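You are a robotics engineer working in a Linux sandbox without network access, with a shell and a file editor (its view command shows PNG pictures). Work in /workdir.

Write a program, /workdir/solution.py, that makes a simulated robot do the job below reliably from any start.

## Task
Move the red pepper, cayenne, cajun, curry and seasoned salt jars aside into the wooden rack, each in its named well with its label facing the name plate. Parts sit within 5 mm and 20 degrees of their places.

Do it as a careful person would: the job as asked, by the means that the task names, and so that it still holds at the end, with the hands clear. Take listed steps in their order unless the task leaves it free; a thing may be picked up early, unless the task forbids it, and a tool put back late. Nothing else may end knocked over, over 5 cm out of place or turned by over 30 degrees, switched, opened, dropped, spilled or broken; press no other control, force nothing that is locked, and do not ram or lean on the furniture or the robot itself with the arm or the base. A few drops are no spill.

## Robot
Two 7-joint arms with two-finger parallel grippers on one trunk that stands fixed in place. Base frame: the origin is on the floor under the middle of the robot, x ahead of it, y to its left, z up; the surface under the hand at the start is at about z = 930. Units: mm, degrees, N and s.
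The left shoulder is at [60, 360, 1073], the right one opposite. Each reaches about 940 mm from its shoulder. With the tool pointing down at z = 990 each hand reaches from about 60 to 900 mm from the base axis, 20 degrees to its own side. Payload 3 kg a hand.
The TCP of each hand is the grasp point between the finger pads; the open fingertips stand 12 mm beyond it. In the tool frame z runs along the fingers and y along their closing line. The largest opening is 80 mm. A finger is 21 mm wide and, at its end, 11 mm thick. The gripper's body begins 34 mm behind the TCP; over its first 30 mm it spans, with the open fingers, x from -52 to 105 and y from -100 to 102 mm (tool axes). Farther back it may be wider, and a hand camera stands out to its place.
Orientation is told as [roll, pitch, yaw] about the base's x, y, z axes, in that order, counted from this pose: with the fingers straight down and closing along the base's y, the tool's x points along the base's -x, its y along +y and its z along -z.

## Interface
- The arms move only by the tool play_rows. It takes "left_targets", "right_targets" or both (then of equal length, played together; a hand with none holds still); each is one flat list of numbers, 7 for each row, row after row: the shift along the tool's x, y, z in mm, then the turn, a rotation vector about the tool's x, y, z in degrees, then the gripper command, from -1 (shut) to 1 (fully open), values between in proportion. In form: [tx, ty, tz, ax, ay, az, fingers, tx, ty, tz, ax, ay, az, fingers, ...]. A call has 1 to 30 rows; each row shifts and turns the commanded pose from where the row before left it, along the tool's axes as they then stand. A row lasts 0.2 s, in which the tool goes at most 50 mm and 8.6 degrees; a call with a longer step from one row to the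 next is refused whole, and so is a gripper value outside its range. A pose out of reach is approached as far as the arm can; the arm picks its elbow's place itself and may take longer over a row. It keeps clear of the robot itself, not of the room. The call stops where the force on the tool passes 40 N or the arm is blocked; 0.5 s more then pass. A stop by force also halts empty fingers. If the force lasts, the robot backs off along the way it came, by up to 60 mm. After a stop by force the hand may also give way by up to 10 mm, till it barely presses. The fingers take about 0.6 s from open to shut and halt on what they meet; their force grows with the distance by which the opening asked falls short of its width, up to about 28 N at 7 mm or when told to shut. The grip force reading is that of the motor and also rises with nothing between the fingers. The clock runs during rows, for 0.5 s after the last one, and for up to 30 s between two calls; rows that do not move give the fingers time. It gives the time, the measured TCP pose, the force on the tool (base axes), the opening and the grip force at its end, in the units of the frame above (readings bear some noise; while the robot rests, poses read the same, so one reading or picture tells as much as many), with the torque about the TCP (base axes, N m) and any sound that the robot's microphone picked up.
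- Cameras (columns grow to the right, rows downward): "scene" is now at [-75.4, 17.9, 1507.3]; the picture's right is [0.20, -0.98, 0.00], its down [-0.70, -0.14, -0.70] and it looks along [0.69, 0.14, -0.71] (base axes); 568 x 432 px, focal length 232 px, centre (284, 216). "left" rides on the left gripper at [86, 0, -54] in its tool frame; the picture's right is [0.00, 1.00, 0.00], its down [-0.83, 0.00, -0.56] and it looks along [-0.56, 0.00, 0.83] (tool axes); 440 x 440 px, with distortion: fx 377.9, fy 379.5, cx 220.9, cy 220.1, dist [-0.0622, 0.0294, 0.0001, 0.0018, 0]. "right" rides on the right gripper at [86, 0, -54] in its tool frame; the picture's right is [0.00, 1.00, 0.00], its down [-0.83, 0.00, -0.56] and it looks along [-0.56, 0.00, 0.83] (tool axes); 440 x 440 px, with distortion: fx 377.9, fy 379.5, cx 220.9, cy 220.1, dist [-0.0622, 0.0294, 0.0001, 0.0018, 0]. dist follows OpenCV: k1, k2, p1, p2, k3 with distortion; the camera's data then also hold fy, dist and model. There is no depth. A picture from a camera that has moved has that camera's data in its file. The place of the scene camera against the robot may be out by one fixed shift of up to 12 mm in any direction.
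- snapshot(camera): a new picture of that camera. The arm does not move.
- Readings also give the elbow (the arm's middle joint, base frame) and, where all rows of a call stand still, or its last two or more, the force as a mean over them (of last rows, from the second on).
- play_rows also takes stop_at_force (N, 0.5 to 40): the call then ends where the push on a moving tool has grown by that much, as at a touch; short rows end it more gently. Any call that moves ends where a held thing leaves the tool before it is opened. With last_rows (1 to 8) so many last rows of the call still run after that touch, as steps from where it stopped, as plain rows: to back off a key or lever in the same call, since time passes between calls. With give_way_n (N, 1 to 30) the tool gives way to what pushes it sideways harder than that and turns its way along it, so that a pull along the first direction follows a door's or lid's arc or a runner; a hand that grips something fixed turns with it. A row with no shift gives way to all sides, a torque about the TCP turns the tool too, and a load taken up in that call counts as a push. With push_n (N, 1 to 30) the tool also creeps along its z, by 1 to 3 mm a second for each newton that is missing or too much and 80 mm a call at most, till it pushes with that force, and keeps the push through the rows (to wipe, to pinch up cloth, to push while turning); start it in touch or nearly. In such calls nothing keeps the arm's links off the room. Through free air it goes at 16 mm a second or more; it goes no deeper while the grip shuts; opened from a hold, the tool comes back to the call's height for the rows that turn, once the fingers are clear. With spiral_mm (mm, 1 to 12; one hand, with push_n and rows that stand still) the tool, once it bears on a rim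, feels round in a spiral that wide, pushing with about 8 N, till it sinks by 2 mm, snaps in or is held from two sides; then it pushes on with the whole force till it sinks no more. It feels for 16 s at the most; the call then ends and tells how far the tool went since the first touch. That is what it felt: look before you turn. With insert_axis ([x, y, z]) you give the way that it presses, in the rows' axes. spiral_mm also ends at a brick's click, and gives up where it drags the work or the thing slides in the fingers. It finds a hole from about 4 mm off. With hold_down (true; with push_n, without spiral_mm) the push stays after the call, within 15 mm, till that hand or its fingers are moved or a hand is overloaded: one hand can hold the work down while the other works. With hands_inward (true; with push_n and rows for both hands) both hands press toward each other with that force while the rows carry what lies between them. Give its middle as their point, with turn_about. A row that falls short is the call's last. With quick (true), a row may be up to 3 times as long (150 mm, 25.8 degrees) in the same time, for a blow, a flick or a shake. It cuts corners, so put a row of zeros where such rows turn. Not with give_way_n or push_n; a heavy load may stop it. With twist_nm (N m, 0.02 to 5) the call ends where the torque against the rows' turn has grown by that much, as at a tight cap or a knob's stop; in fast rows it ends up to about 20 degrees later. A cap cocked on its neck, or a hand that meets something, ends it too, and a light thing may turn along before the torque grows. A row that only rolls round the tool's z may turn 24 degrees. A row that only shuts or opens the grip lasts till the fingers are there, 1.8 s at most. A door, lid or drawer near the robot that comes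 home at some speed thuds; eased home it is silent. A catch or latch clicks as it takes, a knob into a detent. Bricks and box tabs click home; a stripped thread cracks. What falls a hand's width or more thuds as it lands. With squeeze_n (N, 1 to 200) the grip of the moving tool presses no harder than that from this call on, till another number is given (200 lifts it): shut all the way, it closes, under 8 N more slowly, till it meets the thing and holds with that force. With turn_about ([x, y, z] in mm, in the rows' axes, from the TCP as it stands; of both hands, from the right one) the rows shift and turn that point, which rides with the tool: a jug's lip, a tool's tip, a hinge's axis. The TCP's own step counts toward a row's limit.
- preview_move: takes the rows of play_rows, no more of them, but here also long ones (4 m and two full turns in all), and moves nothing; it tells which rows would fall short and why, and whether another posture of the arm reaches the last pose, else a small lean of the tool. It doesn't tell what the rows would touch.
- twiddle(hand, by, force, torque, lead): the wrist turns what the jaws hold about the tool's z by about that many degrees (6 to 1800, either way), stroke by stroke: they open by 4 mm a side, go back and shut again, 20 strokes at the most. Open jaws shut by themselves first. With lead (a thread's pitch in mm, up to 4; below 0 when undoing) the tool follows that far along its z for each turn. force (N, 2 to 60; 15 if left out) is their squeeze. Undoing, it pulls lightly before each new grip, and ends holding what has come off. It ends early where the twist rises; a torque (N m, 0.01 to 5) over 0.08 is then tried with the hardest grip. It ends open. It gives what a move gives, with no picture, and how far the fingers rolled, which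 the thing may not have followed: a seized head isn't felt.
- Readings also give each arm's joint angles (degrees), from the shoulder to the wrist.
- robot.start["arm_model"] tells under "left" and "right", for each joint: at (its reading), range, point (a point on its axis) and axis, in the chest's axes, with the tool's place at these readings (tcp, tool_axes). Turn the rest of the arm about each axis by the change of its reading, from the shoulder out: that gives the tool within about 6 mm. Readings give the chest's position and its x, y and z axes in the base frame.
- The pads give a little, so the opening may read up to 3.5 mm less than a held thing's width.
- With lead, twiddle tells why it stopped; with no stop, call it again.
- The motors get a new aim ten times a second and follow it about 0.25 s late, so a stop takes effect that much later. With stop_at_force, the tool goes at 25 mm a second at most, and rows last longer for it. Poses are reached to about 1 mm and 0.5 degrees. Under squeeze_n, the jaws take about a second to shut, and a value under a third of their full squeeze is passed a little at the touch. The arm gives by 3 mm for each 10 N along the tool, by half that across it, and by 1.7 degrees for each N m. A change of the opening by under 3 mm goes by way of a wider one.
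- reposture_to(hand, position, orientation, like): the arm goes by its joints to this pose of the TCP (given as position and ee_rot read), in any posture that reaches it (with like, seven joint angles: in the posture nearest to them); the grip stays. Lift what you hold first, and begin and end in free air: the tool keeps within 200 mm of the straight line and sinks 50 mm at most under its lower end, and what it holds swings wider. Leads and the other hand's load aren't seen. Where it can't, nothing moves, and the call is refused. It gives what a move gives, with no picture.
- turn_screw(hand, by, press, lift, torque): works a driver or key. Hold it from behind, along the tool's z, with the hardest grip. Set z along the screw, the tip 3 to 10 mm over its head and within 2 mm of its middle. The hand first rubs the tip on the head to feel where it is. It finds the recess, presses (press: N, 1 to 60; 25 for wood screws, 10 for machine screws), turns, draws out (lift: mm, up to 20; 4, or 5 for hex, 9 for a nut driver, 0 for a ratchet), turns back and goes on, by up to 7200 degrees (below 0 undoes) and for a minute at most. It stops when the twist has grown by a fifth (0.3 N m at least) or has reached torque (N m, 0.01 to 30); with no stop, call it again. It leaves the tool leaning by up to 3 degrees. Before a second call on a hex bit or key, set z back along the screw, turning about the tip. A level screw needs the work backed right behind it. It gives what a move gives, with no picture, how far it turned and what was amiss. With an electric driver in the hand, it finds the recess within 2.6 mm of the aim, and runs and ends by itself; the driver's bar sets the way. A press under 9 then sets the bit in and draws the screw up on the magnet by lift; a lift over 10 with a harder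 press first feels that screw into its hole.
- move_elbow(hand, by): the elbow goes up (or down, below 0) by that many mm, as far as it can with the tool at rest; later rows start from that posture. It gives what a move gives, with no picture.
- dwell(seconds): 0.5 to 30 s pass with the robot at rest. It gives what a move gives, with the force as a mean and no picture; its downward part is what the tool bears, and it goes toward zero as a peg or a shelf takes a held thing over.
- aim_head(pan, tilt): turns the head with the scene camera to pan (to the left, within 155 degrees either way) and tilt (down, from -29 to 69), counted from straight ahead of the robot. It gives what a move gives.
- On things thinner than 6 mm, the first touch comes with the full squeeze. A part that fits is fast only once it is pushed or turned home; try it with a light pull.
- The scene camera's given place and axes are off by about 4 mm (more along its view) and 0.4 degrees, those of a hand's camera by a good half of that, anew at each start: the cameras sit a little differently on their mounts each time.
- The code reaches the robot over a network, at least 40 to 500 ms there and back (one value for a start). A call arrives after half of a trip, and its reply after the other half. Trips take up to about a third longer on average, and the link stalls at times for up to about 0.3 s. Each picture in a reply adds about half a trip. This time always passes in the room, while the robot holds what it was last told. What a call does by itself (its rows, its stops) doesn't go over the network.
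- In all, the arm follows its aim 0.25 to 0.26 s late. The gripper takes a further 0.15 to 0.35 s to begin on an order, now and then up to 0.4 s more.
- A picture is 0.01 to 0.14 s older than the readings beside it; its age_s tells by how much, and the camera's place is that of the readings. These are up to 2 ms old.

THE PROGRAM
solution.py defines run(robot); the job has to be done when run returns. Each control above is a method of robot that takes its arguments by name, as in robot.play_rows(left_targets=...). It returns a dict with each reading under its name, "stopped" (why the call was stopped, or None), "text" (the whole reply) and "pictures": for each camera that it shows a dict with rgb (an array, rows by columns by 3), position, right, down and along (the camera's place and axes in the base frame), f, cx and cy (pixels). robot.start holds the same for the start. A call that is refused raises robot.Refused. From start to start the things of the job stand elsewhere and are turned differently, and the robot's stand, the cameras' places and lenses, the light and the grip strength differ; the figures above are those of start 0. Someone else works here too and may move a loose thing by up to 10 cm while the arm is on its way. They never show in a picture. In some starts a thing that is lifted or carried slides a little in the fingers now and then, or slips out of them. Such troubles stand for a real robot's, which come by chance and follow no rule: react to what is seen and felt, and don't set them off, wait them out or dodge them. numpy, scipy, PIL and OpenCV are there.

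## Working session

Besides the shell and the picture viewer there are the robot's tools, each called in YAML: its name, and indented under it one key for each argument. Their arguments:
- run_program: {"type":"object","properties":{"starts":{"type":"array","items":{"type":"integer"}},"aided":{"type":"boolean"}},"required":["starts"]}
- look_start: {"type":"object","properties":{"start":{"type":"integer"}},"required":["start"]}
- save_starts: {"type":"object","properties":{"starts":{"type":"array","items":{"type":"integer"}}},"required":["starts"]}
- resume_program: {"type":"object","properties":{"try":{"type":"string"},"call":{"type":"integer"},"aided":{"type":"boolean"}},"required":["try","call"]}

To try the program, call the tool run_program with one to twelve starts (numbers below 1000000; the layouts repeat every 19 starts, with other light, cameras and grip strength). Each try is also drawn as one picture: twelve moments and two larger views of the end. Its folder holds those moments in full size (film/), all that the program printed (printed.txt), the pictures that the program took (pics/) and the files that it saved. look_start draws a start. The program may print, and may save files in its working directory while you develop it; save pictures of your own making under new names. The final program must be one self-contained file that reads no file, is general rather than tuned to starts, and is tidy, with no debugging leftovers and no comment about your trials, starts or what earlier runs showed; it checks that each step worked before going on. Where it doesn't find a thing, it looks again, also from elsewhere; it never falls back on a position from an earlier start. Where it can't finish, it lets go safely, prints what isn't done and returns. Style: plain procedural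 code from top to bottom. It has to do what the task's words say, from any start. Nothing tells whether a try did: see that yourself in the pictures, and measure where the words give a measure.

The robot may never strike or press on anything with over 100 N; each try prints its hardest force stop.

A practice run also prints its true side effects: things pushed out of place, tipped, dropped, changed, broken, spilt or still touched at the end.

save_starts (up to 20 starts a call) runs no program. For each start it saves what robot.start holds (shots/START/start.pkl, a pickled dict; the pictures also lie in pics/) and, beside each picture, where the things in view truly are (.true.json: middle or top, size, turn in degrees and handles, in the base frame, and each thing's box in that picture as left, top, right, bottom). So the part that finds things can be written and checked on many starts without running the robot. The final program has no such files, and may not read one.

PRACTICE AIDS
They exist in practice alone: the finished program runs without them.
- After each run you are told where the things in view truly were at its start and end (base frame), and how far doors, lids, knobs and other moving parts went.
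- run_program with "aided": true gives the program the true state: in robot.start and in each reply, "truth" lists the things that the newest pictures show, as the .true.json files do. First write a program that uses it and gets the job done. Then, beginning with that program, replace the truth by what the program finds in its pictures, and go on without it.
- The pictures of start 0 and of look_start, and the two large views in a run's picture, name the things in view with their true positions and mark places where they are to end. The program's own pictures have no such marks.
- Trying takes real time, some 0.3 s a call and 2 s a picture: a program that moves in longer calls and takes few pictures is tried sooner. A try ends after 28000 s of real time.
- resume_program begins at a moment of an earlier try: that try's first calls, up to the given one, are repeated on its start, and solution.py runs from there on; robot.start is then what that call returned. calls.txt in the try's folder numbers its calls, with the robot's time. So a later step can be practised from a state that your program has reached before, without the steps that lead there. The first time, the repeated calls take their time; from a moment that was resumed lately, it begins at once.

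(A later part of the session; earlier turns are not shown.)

```bash
cd /workdir && ls runs && cat dev/odd.sh dev/mont.py dev/e4.py dev/d6.py && cat runs/010_start55/log.txt | cut -c1-220
```

```text
002_start3
003_start2
004_start6
004_start7
005_start2
006_start19
006_start20
006_start21
006_start22
006_start23
006_start24
006_start27
006_start28
006_start30
006_start32
006_start34
006_start35
007_start38
007_start39
007_start40
007_start41
008_start38
008_start39
009_start42
009_start43
009_start44
009_start45
009_start46
009_start47
009_start48
009_start49
010_start50
010_start51
010_start52
010_start53
010_start54
010_start55
010_start56
010_start59
for d in /workdir/runs/$1*; do echo "== $(basename $d)"; grep -v -E '^\[#[0-9]+\] +(find [a-z]|confirm [a-z]|hold [a-z]|lowered True|plan |move_elbow)' $d/log.txt | cut -c1-230; done
from d6 import *
ims=[]
for a in sys.argv[1:]:
    if 'start' in a: run=a; V,L=loadlog(run); continue
    v=min(V,key=lambda v:abs(v['n']-int(a)))
    im=v['rgb'][:,:,::-1].copy(); cv2.putText(im,f"{run[-2:]} #{v['n']} {v['why'][-1]}",(4,16),0,.55,(0,255,255),1); ims.append(im)
c=min(4,len(ims))
while len(ims)%c: ims.append(ims[0]*0)
cv2.imwrite('/workdir/dev/t.png',np.vstack([np.hstack(ims[k:k+c]) for k in range(0,len(ims),c)]))
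from d6 import *
L=pickle.load(open(f'/workdir/runs/{sys.argv[1]}/log.pkl','rb'))
w=dict(shoulder={k:np.array([60,360*v,1073.]) for k,v in SIDE.items()},arms={k:dict(jar=None) for k in SIDE},cameras=L['cameras'])
np.set_printoptions(precision=1)
for n,key,kw,r in L['calls']:
    note(w,r)
    if not int(sys.argv[2])<=n<=int(sys.argv[3]): continue
    for h in SIDE:
        if h+'_position' in r and (kw.get('hand',h)==h) and (key!='play_rows' or not kw or w['arms'][h]['pose'][2]<1280):
            a=w['arms'][h]; W,E,sl=posture(w,h,a['pose'])
            print(n,key[:5],h[0],r['time'],a['pose'],'op',a['opening'],'F',r[h+'_wrist_force'],'q',np.round(r[h+'_joint angles']).astype(int),'dE',(a['elbow']-E).round().astype(int),int(sl),kw)
if len(sys.argv)>4: print([r['text'] for n,k,kw,r in L['calls'] if n==int(sys.argv[4])][0])
import sys; sys.path.insert(0,'/workdir/dev')
import pickle,os,time,numpy as np,cv2
from sol import *
np.set_printoptions(linewidth=200,suppress=True,precision=2)
TRUE={'red pepper':'red pepper jar','cayenne':'cayenne pepper jar','cajun':'cajun seasoning jar','curry':'curry powder jar','seasoned salt':'seasoned salt jar','rack':'wooden spice rack'}
GOOD=[19,20,21,22,23,28,30,34,35]
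def load6(s):
    d=pickle.load(open(f'/workdir/runs/006_start{s}/data.pkl','rb'))
    V=[dict(make_view(x['pic'],x['hand']),tag=x['tag']) for x in d['shots'] if x['hand']!='scene']
    fn=f'/workdir/dev/cam{s}.pkl'
    if not os.path.exists(fn): pickle.dump(calibrate([v for v in V if len(v['tag'][0])==1]),open(fn,'wb'))
    cam=pickle.load(open(fn,'rb'))
    T={t['name']:t for t in d['start']['truth']}
    return [developed(v,cam[v['hand']]) for v in V],{n:(turn(UP,T[k]['yaw']-90),np.array(T[k]['centre'][:2]+[930.])) for n,k in TRUE.items()}
def unlog(c):
    g=c[...,0]-(c[...,1]+c[...,2])/3
    return np.clip(np.exp(np.stack([g+c[...,1],g,g+c[...,2]],-1)+4.75)-12,0,255).astype('u1')
def err(a,b):
    return np.r_[a[1]-b[1],Rotation.from_matrix(a[0]@b[0].T).as_rotvec(degrees=True)]
def tplace(T,name):
    t=T.get(TRUE[name])
    if t is None: return None
    return turn(UP,t['yaw']-90),np.array(t['centre'][:2]+[t['foot_top_z'][0]],float)
def loadlog(run):
    L=pickle.load(open(f'/workdir/runs/{run}/log.pkl','rb')); V=[]
    for c in L['cameras'].values():
        if 'mount' in c: c['errors']=np.r_[c['mount'],0,0,0]
    rows,cols=np.indices((PIXELS,PIXELS))
    for v in L['views']:
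        v['free']=((rows<308)|(abs(cols-CENTRE)<1.45*v['arm']['opening'])).astype('u1')
        cam=L['cameras'][v['hand']]
        V.append(developed(v,cam) if v['raw'] else dict(v,colour=log_colour(v['rgb'])-cam['grey']))
    return V,L
[#78] find rack 18 1.62 lead 1.00 [ 0.1 -0.6  0.   0.   0.   0.2] 7s 
[#78] find red pepper 18 1.43 lead 0.58 [1.  0.1 0.  0.  0.  0.6] 6s 
[#78] find cayenne 18 1.37 lead 0.46 [0.5 0.4 0.  0.  0.  0.5] 9s 
[#78] find cajun 18 1.09 lead 0.19 [0.9 0.1 0.  0.  0.  0. ] 4s 
[#78] find curry 18 NONE 58s
[#78] find seasoned salt 18 1.53 lead 0.24 [ 0.9  0.3  0.   0.   0.  -0.1] 5s 
[#78] plan red pepper 0.5 right [ 556.    12.1 1025.    90.     0. ] [483.5 217.  938. ]
[#80] find rack 1 1.62 lead 1.00 [-0.2 -0.2  0.   0.   0.   0.2] 0s 
[#82] find red pepper 1 1.44 lead 0.12 [0.9 0.4 0.  0.  0.  1.1] 1s 
[#82] plan red pepper 0.5 right [ 555.9   12.4 1025.   120.     0. ] [483.3 217.3 938. ]
[#85] confirm red pepper True 1.46 [0.3 0.7 0.  0.  0.  1.1]
[#87] confirm red pepper True 1.60 [0.  0.4 0.  0.  0.  1.1]
[#89] confirm red pepper True 1.61 [-0.1  0.4  0.   0.   0.   1.1]
[#91] hold red pepper [-0.5  0.1 -0.2  0.  -0.   1.1]
[#94] hold ODD red pepper CHANGED from [-0.   0.2  0.2 -0.3  0.1  1. ] to [-0.8  0.7  0.2 -0.1  0.4  1.5]
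[#94] confirm rack True 1.54 [-0.7  0.2  0.   0.   0.   0.2]
[#99] lowered True [ 0.7 -0.1 -0.1]
[#103] confirm red pepper True 1.51 [ 0.4  0.5  0.  -0.  -0.   1.5]
[#103] plan cayenne 1.7 left [ 681.5  -74.6 1026.9  -30.    12. ] [496.3 288.5 938. ]
[#106] find rack 1 1.57 lead 1.00 [ 0.4 -0.5  0.   0.   0.   0.2] 0s 
[#108]    move_elbow 45.400711857643046 head pan, tilt: [12.3, 39.5] []
[#109] find cayenne 1 1.41 lead 0.68 [ 0.9 -0.   0.   0.   0.  -0.2] 1s 
[#109] plan cayenne 1.7 left [ 681.9  -75.  1026.9  -30.    12. ] [497.4 287.7 938. ]
[#112] confirm cayenne True 1.52 [ 1.1 -0.2  0.   0.   0.  -0.2]
[#114] confirm cayenne True 1.53 [ 0.7 -0.3  0.   0.   0.  -0.2]
[#116] confirm cayenne True 1.53 [ 1.  -0.8  0.   0.   0.  -0.2]
[#118] hold cayenne [ 0.5 -0.4  0.4 -0.  -0.  -0.2]
[#121] hold cayenne [ 1.6 -0.7  0.7 -0.  -0.1 -0.9]
[#121] confirm rack True 1.51 [ 0.3 -0.8  0.   0.   0.   0.2]
[#123] lowered True [ 0.4 -0.3  0.2]
[#127] confirm cayenne True 1.50 [ 1.1 -0.6  0.   0.   0.  -0.9]
[#127] plan cajun 1.3 left [ 539.9   99.1 1022.    60.     0. ] [510.7 358.1 938. ]
[#129]    move_elbow 70.7417927880399 head pan, tilt: [12.3, 39.5] []
[#130] find rack 1 1.60 lead 1.00 [-0.  -0.5  0.   0.   0.   0.2] 0s 
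[#132] find cajun 1 1.38 lead 0.17 [ 1.1 -0.1  0.   0.   0.   0.1] 1s 
[#132] plan cajun 1.3 left [ 540.1   98.9 1023.9   37.5   12. ] [510.4 358.5 938. ]
[#135] confirm cajun True 1.50 [1.6 0.4 0.  0.  0.  0.1]
[#137] confirm cajun True 1.59 [1.3 0.2 0.  0.  0.  0.1]
[#139] confirm cajun True 1.58 [1.3 0.2 0.  0.  0.  0.1]
[#141] hold cajun [ 1.2  0.4 -0.2 -0.  -0.   0.1]
[#144]    move_elbow 112.6999479401311 head pan, tilt: [12.3, 39.5] []
[#145] hold ODD cajun CHANGED from [-0.3 -1.8 -0.1 -0.1  0.2 -0. ] to [-0.  -0.3  0.1  0.1  0.2 -0.7]
[#145] confirm rack True 1.58 [-0.5 -0.9  0.   0.   0.   0.2]
[#147] lowered True [ 0.2 -0.1  0.1]
[#151] confirm cajun True 1.47 [ 0.5 -1.2  0.  -0.   0.  -0.7]
[#153] find rack 1 1.52 lead 1.00 [-0.3 -0.5  0.   0.   0.   0.2] 0s 
[#155]    move_elbow 79.88655198087213 head pan, tilt: [12.3, 39.5] []
[#193] find curry 18 1.03 lead 0.22 [ 0.3 -0.7  0.   0.   0.   0. ] 7s 
[#195]    move_elbow 77.50891680398104 head pan, tilt: [12.3, 39.5] []
[#196] find curry 2 1.34 lead 0.43 [ 0.3 -1.1  0.   0.   0.  -0.8] 2s 
[#196] plan curry 2.5 left [ 760.3  -58.1 1035.2   -7.5   24. ] [523.6 429.2 938. ]
[#199] confirm curry True 1.37 [ 0.  -1.   0.   0.   0.  -0.8]
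[#202] confirm curry True 1.11 [ 0.1 -0.7  0.   0.   0.  -0.8]
[#204] confirm curry True 1.10 [ 1.2 -0.5  0.   0.   0.  -0.8]
[#206] hold curry [ 0.3 -0.5 -0.3 -0.1  0.  -0.8]
[#209] hold ODD curry CHANGED from [-1.  -1.4 -0.2 -0.1  0.1 -0.9] to [-1.5 -1.9 -1.3 -0.4  0.5  0.5]
[#209] confirm rack True 1.61 [-1.  -0.8  0.   0.   0.   0.2]
[#212] lowered True [ 0.1  1.3 -1.1]
[#216] confirm curry True 1.21 [ 0.1 -0.8  0.  -0.   0.   0.5]
[#216] plan seasoned salt 0.7 right [ 653.9 -208.7 1001.    22.5    0. ] [410.   0. 930.]
[#218] find rack 1 1.62 lead 1.00 [-0.5 -0.5  0.   0.   0.   0.2] 0s 
[#220]    move_elbow 62.84446634864071 head pan, tilt: [12.3, 39.5] []
[#222]    move_elbow 129.006467491472 head pan, tilt: [12.3, 39.5] []
[#223] find seasoned salt 1 1.70 lead 0.37 [ 0.9  0.   0.   0.   0.  -0.8] 2s 
[#223] plan seasoned salt 0.7 right [ 653.9 -209.  1001.    22.5    0. ] [410.   0. 930.]
[#226] confirm seasoned salt True 1.64 [ 1.1  0.1  0.   0.   0.  -0.8]
[#228] confirm seasoned salt True 1.55 [ 1.2 -0.2  0.   0.   0.  -0.8]
[#230] confirm seasoned salt True 1.54 [ 1.3 -0.1  0.   0.   0.  -0.8]
[#232] hold ODD seasoned salt CHANGED from [ 1.1 -0.1  0.6  0.   0.  -0.7] to [ 0.4 -0.4 -0.1 -0.2  0.5 -0.8]
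[#233]    play_rows  stopped in row 9 (right hand): the held thing left the tool; the commanded pose is now the measured one []
[#233] seasoned salt: the seasoned salt jar is no longer in the fingers
[#235] plan seasoned salt 1.3 left [ 539.6 -110.  1002.9 -210.    12. ] [539.2 511.8 938. ]
[#238]    move_elbow 198.4083683621036 head pan, tilt: [12.3, 39.5] []
[#239] find rack 1 1.36 lead 1.00 [-0.  -0.3  0.   0.   0.   0. ] 0s 
[#242] find seasoned salt 1 1.66 lead 0.38 [ 0.2 -1.1  0.   0.   0.  -1.4] 1s 
[#244]    move_elbow 84.07984252876781 head pan, tilt: [12.3, 39.5] []
[#246] find seasoned salt 2 1.65 lead 0.38 [ 0.3 -0.8  0.   0.   0.  -0.5] 2s 
[#246] plan seasoned salt 2.9 left [ 608.3 -169.8 1002.9  -97.5   12. ] [540.1 511.8 938. ]
[#250] confirm seasoned salt True 1.71 [-0.3 -1.1  0.   0.   0.  -0.5]
[#252] confirm seasoned salt True 1.67 [-0.1 -1.3  0.   0.   0.  -0.5]
[#254] confirm seasoned salt True 1.67 [ 0.  -1.3  0.   0.   0.  -0.5]
[#256] hold ODD seasoned salt CHANGED from [ 0.5 -0.7 -0.4 -0.  -0.  -0.5] to [ 0.5 -0.7 -0.4  0.5 -0.1 -0.3]
[#260]    move_elbow 43.29992756530828 head pan, tilt: [12.3, 39.5] []
[#261] hold ODD seasoned salt CHANGED from [-0.   0.2  0.2 -0.4 -0.1 -0.6] to [ 1.3  1.2  0.3 -0.2 -0.3  0.2]
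[#261] confirm rack True 1.38 [-0.1 -0.   0.   0.   0.   0. ]
[#264] lowered ODD False [ 1.4 -0.8 10.1]
[#266] hold seasoned salt [ 1.4  1.  -0.  -0.4 -0.3  0.3]
[#266] confirm rack True 1.38 [-0.3 -0.   0.   0.   0.   0. ]
[#270] lowered ODD False [ 1.6 -0.8 10.5]
[#272] hold seasoned salt [ 0.8  0.3  0.7 -0.2 -0.2 -0. ]
[#272] confirm rack True 1.39 [-0.3 -0.1  0.   0.   0.   0. ]
[#278] lowered ODD False [-0.8  0.3 12.5]
[#280] hold seasoned salt [ 1.2  1.   0.1 -0.2 -0.2 -0. ]
[#280] confirm rack True 1.36 [-0.1  0.   0.   0.   0.   0. ]
[#286] lowered ODD False [ 0.3 -0.8 11.6]
[#288] hold seasoned salt [ 1.4  0.2  0.2 -0.2 -0.4  0. ]
[#288] confirm rack True 1.42 [-0.1 -0.2  0.   0.   0.   0. ]
[#294] lowered ODD False [ 0.1 -0.8  9.6]
[#296] hold ODD seasoned salt CHANGED from [ 1.5  1.   0.4 -0.2 -0.3  0.1] to [ 1.3  0.8 -0.1 -0.3 -0.2  0.5]
[#296] confirm rack True 1.40 [-0.2 -0.1  0.   0.   0.   0. ]
[#302] lowered ODD False [ 0.  -0.1 12.6]
[#303] seasoned salt: the seasoned salt jar does not go down
[#306] hold ODD seasoned salt CHANGED from [-1.8 -2.3 -0.1  0.3  0.1  1.1] to [-0.7 -1.1 -0.9  0.9 -0.5  0.7]
[#310] lowered True [-1.  -0.4 -1. ]
[#313] plan seasoned salt 1.8 left [ 409.    -0.4 1002.9 -225.    12. ] [539.9 512.1 938. ]
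[#315] find rack 1 1.62 lead 1.00 [-0.4 -0.7  0.   0.   0.   0.2] 0s 
[#317] find seasoned salt 1 1.63 lead 0.27 [ 0.3  0.2  0.  -0.   0.   0.3] 1s 
[#317] plan seasoned salt 1.8 left [ 409.3    0.2 1002.9 -225.    12. ] [539.2 511.5 938. ]
[#320] confirm seasoned salt True 1.61 [ 0.2  0.9  0.  -0.   0.   0.3]
[#322] confirm seasoned salt True 1.55 [ 0.3  0.8  0.  -0.   0.   0.3]
[#324] confirm seasoned salt True 1.57 [ 0.3  0.9  0.  -0.   0.   0.3]
[#326] hold seasoned salt [ 0.5  0.4 -0.1 -0.1  0.1  0.2]
[#329] hold ODD seasoned salt CHANGED from [-1.3 -1.8  0.1  0.2 -0.1  0.3] to [-0.7 -2.5 -0.6  0.2 -0.1 -3.2]
[#329] confirm rack True 1.26 [ 0.3 -0.6  0.   0.   0.   0.2]
[#335] lowered True [ 0.4 -0.5 -0.7]
[#339] confirm seasoned salt True 1.54 [-0.  -1.5  0.   0.  -0.  -3.9]
[#341] find rack 1 1.41 lead 1.00 [ 0.2 -0.4  0.   0.   0.   0.2] 0s 
[#344]    move_elbow 55.583248416321794 head pan, tilt: [12.3, 39.5] []
[#345] find red pepper 1 1.59 lead 0.74 [ 1.3 -0.4  0.  -0.   0.   0.9] 1s 
[#347] find cayenne 1 1.49 lead 0.76 [ 1.7 -0.3  0.   0.   0.  -0.8] 1s 
[#349] find cajun 1 1.47 lead 0.67 [ 1.  -1.1  0.  -0.   0.   0.3] 1s 
[#351] find curry 1 1.01 lead 0.59 [ 0.8  0.   0.  -0.   0.   0. ] 2s 
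[#353] find seasoned salt 1 1.66 lead 0.37 [ 0.6 -1.   0.   0.  -0.   0. ] 1s 
[#354] All five jars are in their wells.
[#354] END [-1.1  0.7  0.   1. ] [ 0.6  0.4  0.  -1. ] [0.4 0.  0.  0. ] [ 0.1 -2.3  0.  -1. ] [-0.8 -1.8  0.  -4. ]
[#354] calls 354 pictures 120 sim 718.4 cpu 191
```

```bash
cd /workdir && grep -n "" runs/010_start56/log.txt | cut -c1-200 | sed -n '45,200p'
```

```text
45:[#160] cayenne: the cayenne jar does not go down
46:[#162] hold ODD cayenne CHANGED from [10.5 -0.2  1.8 -0.6 -7.2  2.8] to [ 5.6  0.1  2.6 -0.5 -5.   2. ]
47:[#169] lowered ODD False [ 0.4 -0.7  4.8]
48:[#171] hold ODD cayenne [ 7.5  1.4  2.6  0.4 -6.5  2.2]
49:[#177] lowered ODD False [ 0.3 -0.2  4.9]
50:[#179] hold ODD cayenne [ 6.2  1.   2.8  0.4 -5.3  2.2]
51:[#185] lowered ODD False [ 0.1 -0.6  4.9]
52:[#187] hold ODD cayenne CHANGED from [ 5.7 -0.4  3.3 -0.8 -5.2  2.2] to [ 3.4 -0.3  3.4 -0.8 -4.1  1.5]
53:[#190] lowered ODD False [ 0.2 -0.2  4.9]
54:[#192] hold ODD cayenne [ 4.9  1.2  3.4  0.4 -5.1  1.5]
55:[#198] lowered ODD False [-0.   0.3  5. ]
56:[#200] hold ODD cayenne [ 4.9  1.1  3.1  0.4 -5.1  1.5]
57:[#206] lowered ODD False [-0.2 -0.4  5.1]
58:[#207] cayenne: the cayenne jar does not go down
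59:[#209] hold ODD cayenne CHANGED from [ 3.1  0.1  3.6 -0.6 -3.7  2. ] to [-1.   0.2  3.4 -0.5 -0.9  1.7]
60:[#216] lowered ODD False [0.  0.5 3.3]
61:[#218] hold ODD cayenne CHANGED from [-2.   0.5  3.3 -0.1  0.   1.2] to [-2.1  0.5  2.8 -0.1  0.4  2.3]
62:[#220] lowered True [0.3 0.5 3. ]
63:[#223] plan cayenne 0.9 left [ 415.3    0.5 1025.     0.     0. ] [441.  443.2 938. ]
64:[#225] find rack 1 1.60 lead 1.00 [ 0.4  0.1  0.   0.   0.  -0.3] 0s 
65:[#227] find cayenne 1 1.49 lead 0.22 [-0.3  0.2  0.   0.  -0.   1.4] 1s 
66:[#227] plan cayenne 0.8 left [ 415.7    0.2 1025.     0.     0. ] [441.1 443.6 938. ]
67:[#230] confirm cayenne True 1.43 [-1.1  0.3  0.   0.  -0.   1.4]
68:[#232] confirm cayenne True 1.52 [-0.8  0.5  0.   0.  -0.   1.4]
69:[#234] confirm cayenne True 1.53 [ 0.2  0.6  0.   0.  -0.   1.4]
70:[#236] hold cayenne [-0.8  0.8  0.5  0.  -0.   1.4]
71:[#238] hold ODD cayenne CHANGED from [1.  1.7 0.2 0.2 0.  1.9] to [ 1.2  0.3  1.  -0.5 -0.1  3.4]
72:[#238] confirm rack True 1.62 [ 0.4 -0.4  0.   0.   0.  -0.3]
73:[#244] lowered True [-0.9  0.6  0.9]
74:[#248] confirm cayenne True 1.11 [ 0.6  0.8  0.  -0.  -0.   2.5]
75:[#248] plan cajun 1.2 left [ 516.7 -103.1 1022.    30.     0. ] [452.  371.9 938. ]
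76:[#250] find rack 1 1.41 lead 1.00 [-0.4 -0.5  0.   0.   0.  -0.2] 0s 
77:[#252] find cajun 1 1.49 lead 0.26 [-0.7 -0.3  0.   0.   0.   0.3] 1s 
78:[#252] plan cajun 1.2 left [ 517.3 -103.3 1022.    30.     0. ] [451.1 371.9 938. ]
79:[#255] confirm cajun True 1.46 [-1.   0.1  0.   0.   0.   0.3]
80:[#257] confirm cajun True 1.65 [-1.1  0.4  0.   0.   0.   0.3]
81:[#259] confirm cajun True 1.65 [-0.3  1.   0.   0.   0.   0.3]
82:[#261] hold cajun [-0.6  1.   0.4  0.   0.   0.3]
83:[#263] hold ODD cajun CHANGED from [1.3 1.2 0.3 0.2 0.3 0.3] to [ 0.3 -1.5  0.3 -0.5  0.6  1.9]
84:[#263] confirm rack True 1.26 [ 0.3 -0.2  0.   0.   0.  -0.2]
85:[#269] lowered True [-0.8  0.8  0.2]
86:[#273] confirm ODD cajun True 0.92 [0.5 0.3 0.  0.  0.  1.6]
87:[#273] plan curry 0.7 right [ 745.7 -364.5 1032.    60.     0. ] [410.   0. 930.]
88:[#276] find rack 1 1.58 lead 1.00 [ 1.  -0.1  0.   0.   0.  -0.3] 0s 
89:[#278] find curry 1 1.30 lead 0.27 [-0.5  0.5  0.  -0.   0.   1.1] 2s 
90:[#278] plan curry 0.7 right [ 745.5 -364.5 1032.    67.5    0. ] [410.   0. 930.]
91:[#281] confirm ODD curry True 0.94 [ 0.6  0.9  0.  -0.   0.   1.1]
92:[#283] confirm ODD curry True 0.93 [ 0.7  0.6  0.  -0.   0.   1.1]
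93:[#285] confirm ODD curry True 0.92 [ 0.7  0.7  0.  -0.   0.   1.1]
94:[#287] hold curry [ 0.2  0.  -0.2 -0.   0.   1.1]
95:[#290] hold ODD curry CHANGED from [ 0.5  1.1 -0.3  0.1 -0.1  1. ] to [ 2.2 62.3 -1.5 31.9 -1.3  5.1]
96:[#293] lowered True [-0.3 -0.8 -5.3]
97:[#294] TRUTH moved curry powder jar [409.0, -24.0, 1005.0] -> [414.0, 21.0, 954.0] tilt 90
98:[#297] confirm ODD curry False -0.45 [  2.3  32.5 -24.   64.4 -72.2 -64. ]
99:[#297] plan curry 1.0 left [ 409.7   -0.8 1032.  -120.     0. ] [463.4 301.  938. ]
100:[#301] find rack 1 1.51 lead 1.00 [ 0.5  0.3  0.   0.   0.  -0.3] 0s 
101:[#303] find ODD curry 1 1.14 lead 0.56 [  1.6   1.2  -5.2  -9.7 -84.8  -0.5] 11s [409.  -32.2 948.8]
102:[#305] find ODD curry 2 1.07 lead 0.48 [ -0.8  -0.4  -2.1  -9.3 -83.7  -0.6] 6s [406.7 -33.8 951.9]
103:[#307] find ODD curry 2 0.88 lead 0.31 [ -0.7  -0.5  -2.5  -9.  -84.1  -1.1] 6s [406.8 -33.8 951.5]
104:[#307] plan curry 4.7 right [419.4  70.6 954.2  83.1 -30. ] [405.   0. 930.]
105:[#307] plan seasoned salt 0.8 right [ 534.6 -210.1 1001.     0.     0. ] [475.6 218.4 938. ]
106:[#311]    move_elbow 124.60060616750502 head pan, tilt: [7.7, 42.8] []
107:[#312] find rack 1 1.58 lead 1.00 [ 0.6 -0.4  0.   0.   0.  -0.3] 0s 
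108:[#314] find seasoned salt 1 1.65 lead 0.37 [-0.4 -0.   0.  -0.  -0.   0.4] 1s 
109:[#314] plan seasoned salt 0.8 right [ 534.6 -210.  1001.   -52.5    0. ] [475.7 217.7 938. ]
110:[#317] confirm seasoned salt True 1.63 [-0.1  0.1  0.  -0.  -0.   0.4]
111:[#319] confirm seasoned salt True 1.59 [-0.   0.1  0.  -0.  -0.   0.4]
112:[#321] confirm seasoned salt True 1.58 [-0.   0.9  0.  -0.  -0.   0.4]
113:[#323] hold seasoned salt [ 0.2  0.7  0.3 -0.  -0.   0.4]
114:[#325] hold ODD seasoned salt CHANGED from [-1.5 -0.3  0.5  0.  -0.  -0.4] to [-0.8  0.8  0.6 -0.   0.   0.3]
115:[#325] confirm rack True 1.53 [ 0.7  0.2  0.   0.   0.  -0.3]
116:[#330] lowered True [0.3 0.2 0.2]
117:[#334] confirm seasoned salt True 1.65 [-0.8  0.3  0.   0.  -0.   1.3]
118:[#334] plan curry 4.7 right [419.4  70.6 954.2  83.1 -30. ] [405.   0. 930.]
119:[#336] find rack 1 1.55 lead 1.00 [ 0.5  0.1  0.   0.   0.  -0.3] 0s 
120:[#338] find ODD curry 1 1.10 lead 0.47 [ 22.6  50.2 -70.2  -0.1 -84.2  -6. ] 3s [430.1  16.8 883.8]
121:[#340] find ODD curry 2 1.15 lead 0.52 [ -0.6  -0.8  -0.  -10.5 -85.2   0.1] 22s [406.9 -34.1 954. ]
122:[#342] find ODD curry 2 1.03 lead 0.49 [  2.3  -1.1   0.2  -9.7 -88.3   1.3] 4s [409.7 -34.4 954.2]
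123:[#342] plan curry 4.9 right [419.7  70.2 953.8  84.6 -30. ] [410.   0. 930.]
124:[#345] confirm ODD curry True 0.83 [  1.4  -1.5   0.2  -9.7 -88.3   1.3]
125:[#347] confirm ODD curry False 0.66 [  1.4  -1.5   0.2  -9.7 -88.3   1.3]
126:[#347] curry: the curry jar is not where it was
127:[#349] plan curry 4.9 right [418.8  69.7 953.8  84.6 -30. ] [410.   0. 930.]
128:[#351] find rack 1 1.58 lead 1.00 [ 0.5  0.   0.   0.   0.  -0.2] 0s 
129:[#353] find ODD curry 1 0.91 lead 0.09 [ 11.7   8.7 -37.   24.4  74.8  20.9] 3s [419.2 -24.7 917. ]
130:[#356]    move_elbow 40.91369994005663 head pan, tilt: [7.7, 42.8] []
131:[#357] find ODD curry 2 0.92 lead 0.44 [ -0.9  -0.7  -1.1 -10.4 -84.9  -0.3] 4s [406.6 -34.1 952.9]
132:[#359] find ODD curry 2 0.86 lead 0.36 [ -0.1  -0.4  -2.2  -8.7 -85.6  -0.9] 5s [407.4 -33.7 951.8]
133:[#359] plan curry 4.6 right [419.4  70.8 954.8  83.5 -30. ] [400.   0. 930.]
134:[#363] confirm ODD curry True 0.88 [ -0.   -0.7  -2.2  -8.7 -85.6  -0.9]
135:[#366] confirm ODD curry True 0.76 [  0.2  -1.8  -2.2  -8.7 -85.6  -0.9]
136:[#368] confirm ODD curry True 0.76 [ -1.2  -1.7  -2.2  -7.8 -84.6  -1.8]
137:[#370] hold ODD curry [  0.5  -1.1  -1.6  -8.4 -83.6  -1.1]
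138:[#373] hold curry [-0.5 -0.8  0.3  0.3 -0.1  1. ]
139:[#378] lowered True [ 0.1  0.1 -0. ]
140:[#382] confirm ODD curry False 0.53 [-1.9 -0.9  0.  -0.   0.   1. ]
141:[#382] plan curry 0.7 left [ 400.1    0.1 1032.  -187.5    0. ] [463.  301.2 938. ]
142:[#386] find rack 1 1.54 lead 1.00 [ 0.8  0.2  0.   0.   0.  -0.3] 0s 
143:[#389]    move_elbow 55.8877586387282 head pan, tilt: [7.7, 42.8] []
144:[#390] find curry 1 1.31 lead 0.61 [-1.3  0.5  0.  -0.   0.   0.4] 2s 
145:[#390] plan curry 0.7 left [ 400.7    1.5 1032.  -187.5    0. ] [463.2 301.3 938. ]
146:[#394] confirm ODD curry True 0.79 [-1.6  0.3  0.  -0.   0.   0.4]
147:[#396] confirm ODD curry False 0.67 [-1.6  0.3  0.  -0.   0.   0.4]
148:[#396] curry: the curry jar is not where it was
149:[#398] plan curry 0.7 left [ 400.4    1.3 1032.  -180.     0. ] [463.2 301.3 938. ]
150:[#401]    move_elbow 140.07817925680047 head pan, tilt: [7.7, 42.8] []
151:[#402] find rack 1 1.62 lead 1.00 [ 0.7  0.2  0.   0.   0.  -0.3] 0s 
152:[#405]    move_elbow 56.20490310334662 head pan, tilt: [7.7, 42.8] []
153:[#406] find ODD curry 1 1.09 lead 0.27 [-0.9  0.4  0.  -0.   0.  -4.8] 2s [401.1   1.4 930. ]
154:[#408] find curry 2 1.18 lead 0.54 [-0.9  0.2  0.  -0.   0.  -0.8] 3s 
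155:[#408] plan curry 0.7 left [ 401.1    1.2 1032.  -187.5    0. ] [463.2 301.3 938. ]
156:[#411] confirm ODD curry True 0.80 [-2.   0.4  0.  -0.   0.  -0.8]
157:[#413] confirm ODD curry False 0.65 [-2.   0.4  0.  -0.   0.  -0.8]
158:[#413] curry: the curry jar is not where it was
159:[#415] plan curry 0.7 left [ 400.     1.4 1032.  -187.5    0. ] [463.2 301.3 938. ]
160:[#419] find rack 1 1.62 lead 1.00 [ 1.  -0.   0.   0.   0.  -0.3] 0s 
161:[#423] find ODD curry 1 1.12 lead 0.27 [-0.5  0.6  0.  -0.   0.  -4.7] 2s [401.5   1.6 930. ]
162:[#423] plan curry 0.7 left [ 401.5    1.6 1032.  -187.5    0. ] [463.4 301.1 938. ]
163:[#427] confirm ODD curry True 0.82 [-2.   0.1  0.  -0.   0.  -4.7]
164:[#429] confirm ODD curry False 0.67 [-2.   0.1  0.  -0.   0.  -4.7]
165:[#429] curry: the curry jar is not where it was
166:[#431] plan curry 0.7 left [ 400.     1.1 1032.  -187.5    0. ] [463.4 301.1 938. ]
167:[#435] find rack 1 1.62 lead 1.00 [ 0.8  0.3  0.   0.   0.  -0.2] 0s 
168:[#438]    move_elbow 81.5306852566921 head pan, tilt: [7.7, 42.8] []
169:[#439] find ODD curry 1 1.12 lead 0.25 [-0.7  0.2  0.  -0.   0.  -6.9] 2s [401.3   1.2 930. ]
170:[#439] plan curry 0.7 left [ 401.3    1.2 1032.  -195.     0. ] [463.3 301.4 938. ]
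171:[#443] confirm ODD curry True 0.78 [-2.   1.6  0.  -0.   0.  -6.9]
172:[#445] confirm ODD curry False 0.72 [-2.   1.6  0.  -0.   0.  -6.9]
173:[#445] curry: the curry jar is not where it was
174:[#451] find rack 1 1.62 lead 1.00 [ 0.8 -0.2  0.   0.   0.  -0.3] 0s 
175:[#454] find red pepper 1 1.63 lead 0.49 [-0.4  0.7  0.  -0.   0.   0.5] 2s 
176:[#456] find cayenne 1 1.60 lead 0.27 [-1.   1.   0.  -0.  -0.  -0.2] 1s 
177:[#458] find cajun 1 1.45 lead 0.25 [-0.7  0.8  0.   0.   0.  -1. ] 1s 
178:[#460] find curry 1 1.07 lead 0.26 [-0.9  0.5  0.  -0.   0.  -3.9] 2s 
179:[#462] find seasoned salt 1 1.65 lead 0.31 [-0.7  0.5  0.   0.  -0.  -0.3] 1s 
180:[#462] plan cajun 0.4 left [ 449.3  374.8 1030.   -82.5    0. ] [452.4 372.1 938. ]
181:[#464] find rack 1 1.54 lead 1.00 [ 0.5  0.3  0.   0.   0.  -0.3] 0s 
182:[#466] find cajun 1 1.47 lead 0.18 [-0.7  0.8  0.   0.   0.  -0.2] 1s 
183:[#466] plan curry 0.7 left [ 401.1    1.5 1032.  -180.     0. ] [463.  301.5 938. ]
184:[#468] find rack 1 1.54 lead 1.00 [ 0.5 -0.   0.   0.   0.  -0.3] 0s 
185:[#470]    move_elbow 55.99746671412049 head pan, tilt: [7.7, 42.8] []
186:[#471] find curry 1 1.31 lead 0.60 [-1.2  0.7  0.  -0.   0.   0.2] 2s 
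187:[#471] plan curry 0.7 left [ 400.8    1.7 1032.  -187.5    0. ] [463.  301.1 938. ]
188:[#475] confirm ODD curry True 0.82 [-2.1  0.4  0.  -0.   0.   0.2]
189:[#478] confirm ODD curry False 0.66 [-2.1  0.4  0.  -0.   0.   0.2]
190:[#478] curry: the curry jar is not where it was
191:[#480] plan curry 0.7 left [ 399.9    1.4 1032.  -187.5    0. ] [463.  301.1 938. ]
192:[#485] find rack 1 1.55 lead 1.00 [ 0.5 -0.3  0.   0.   0.  -0.3] 0s 
193:[#490]    move_elbow 51.15959645212297 head pan, tilt: [7.7, 42.8] []
194:[#491] find ODD curry 1 1.11 lead 0.27 [-1.   0.2  0.  -0.   0.  -5.3] 2s [401.    1.2 930. ]
195:[#493] find curry 2 1.18 lead 0.53 [-1.2  0.   0.   0.   0.  -1. ] 3s 
196:[#493] plan curry 0.7 left [ 400.8    1.  1032.  -187.5    0. ] [463.  300.8 938. ]
197:[#496] confirm ODD curry True 0.80 [-1.7  0.2  0.   0.   0.  -1. ]
198:[#498] confirm ODD curry False 0.64 [-1.7  0.2  0.   0.   0.  -1. ]
199:[#498] curry: the curry jar is not where it was
200:[#500] plan curry 0.7 left [ 400.3    1.2 1032.  -187.5    0. ] [463.  300.8 938. ]
```

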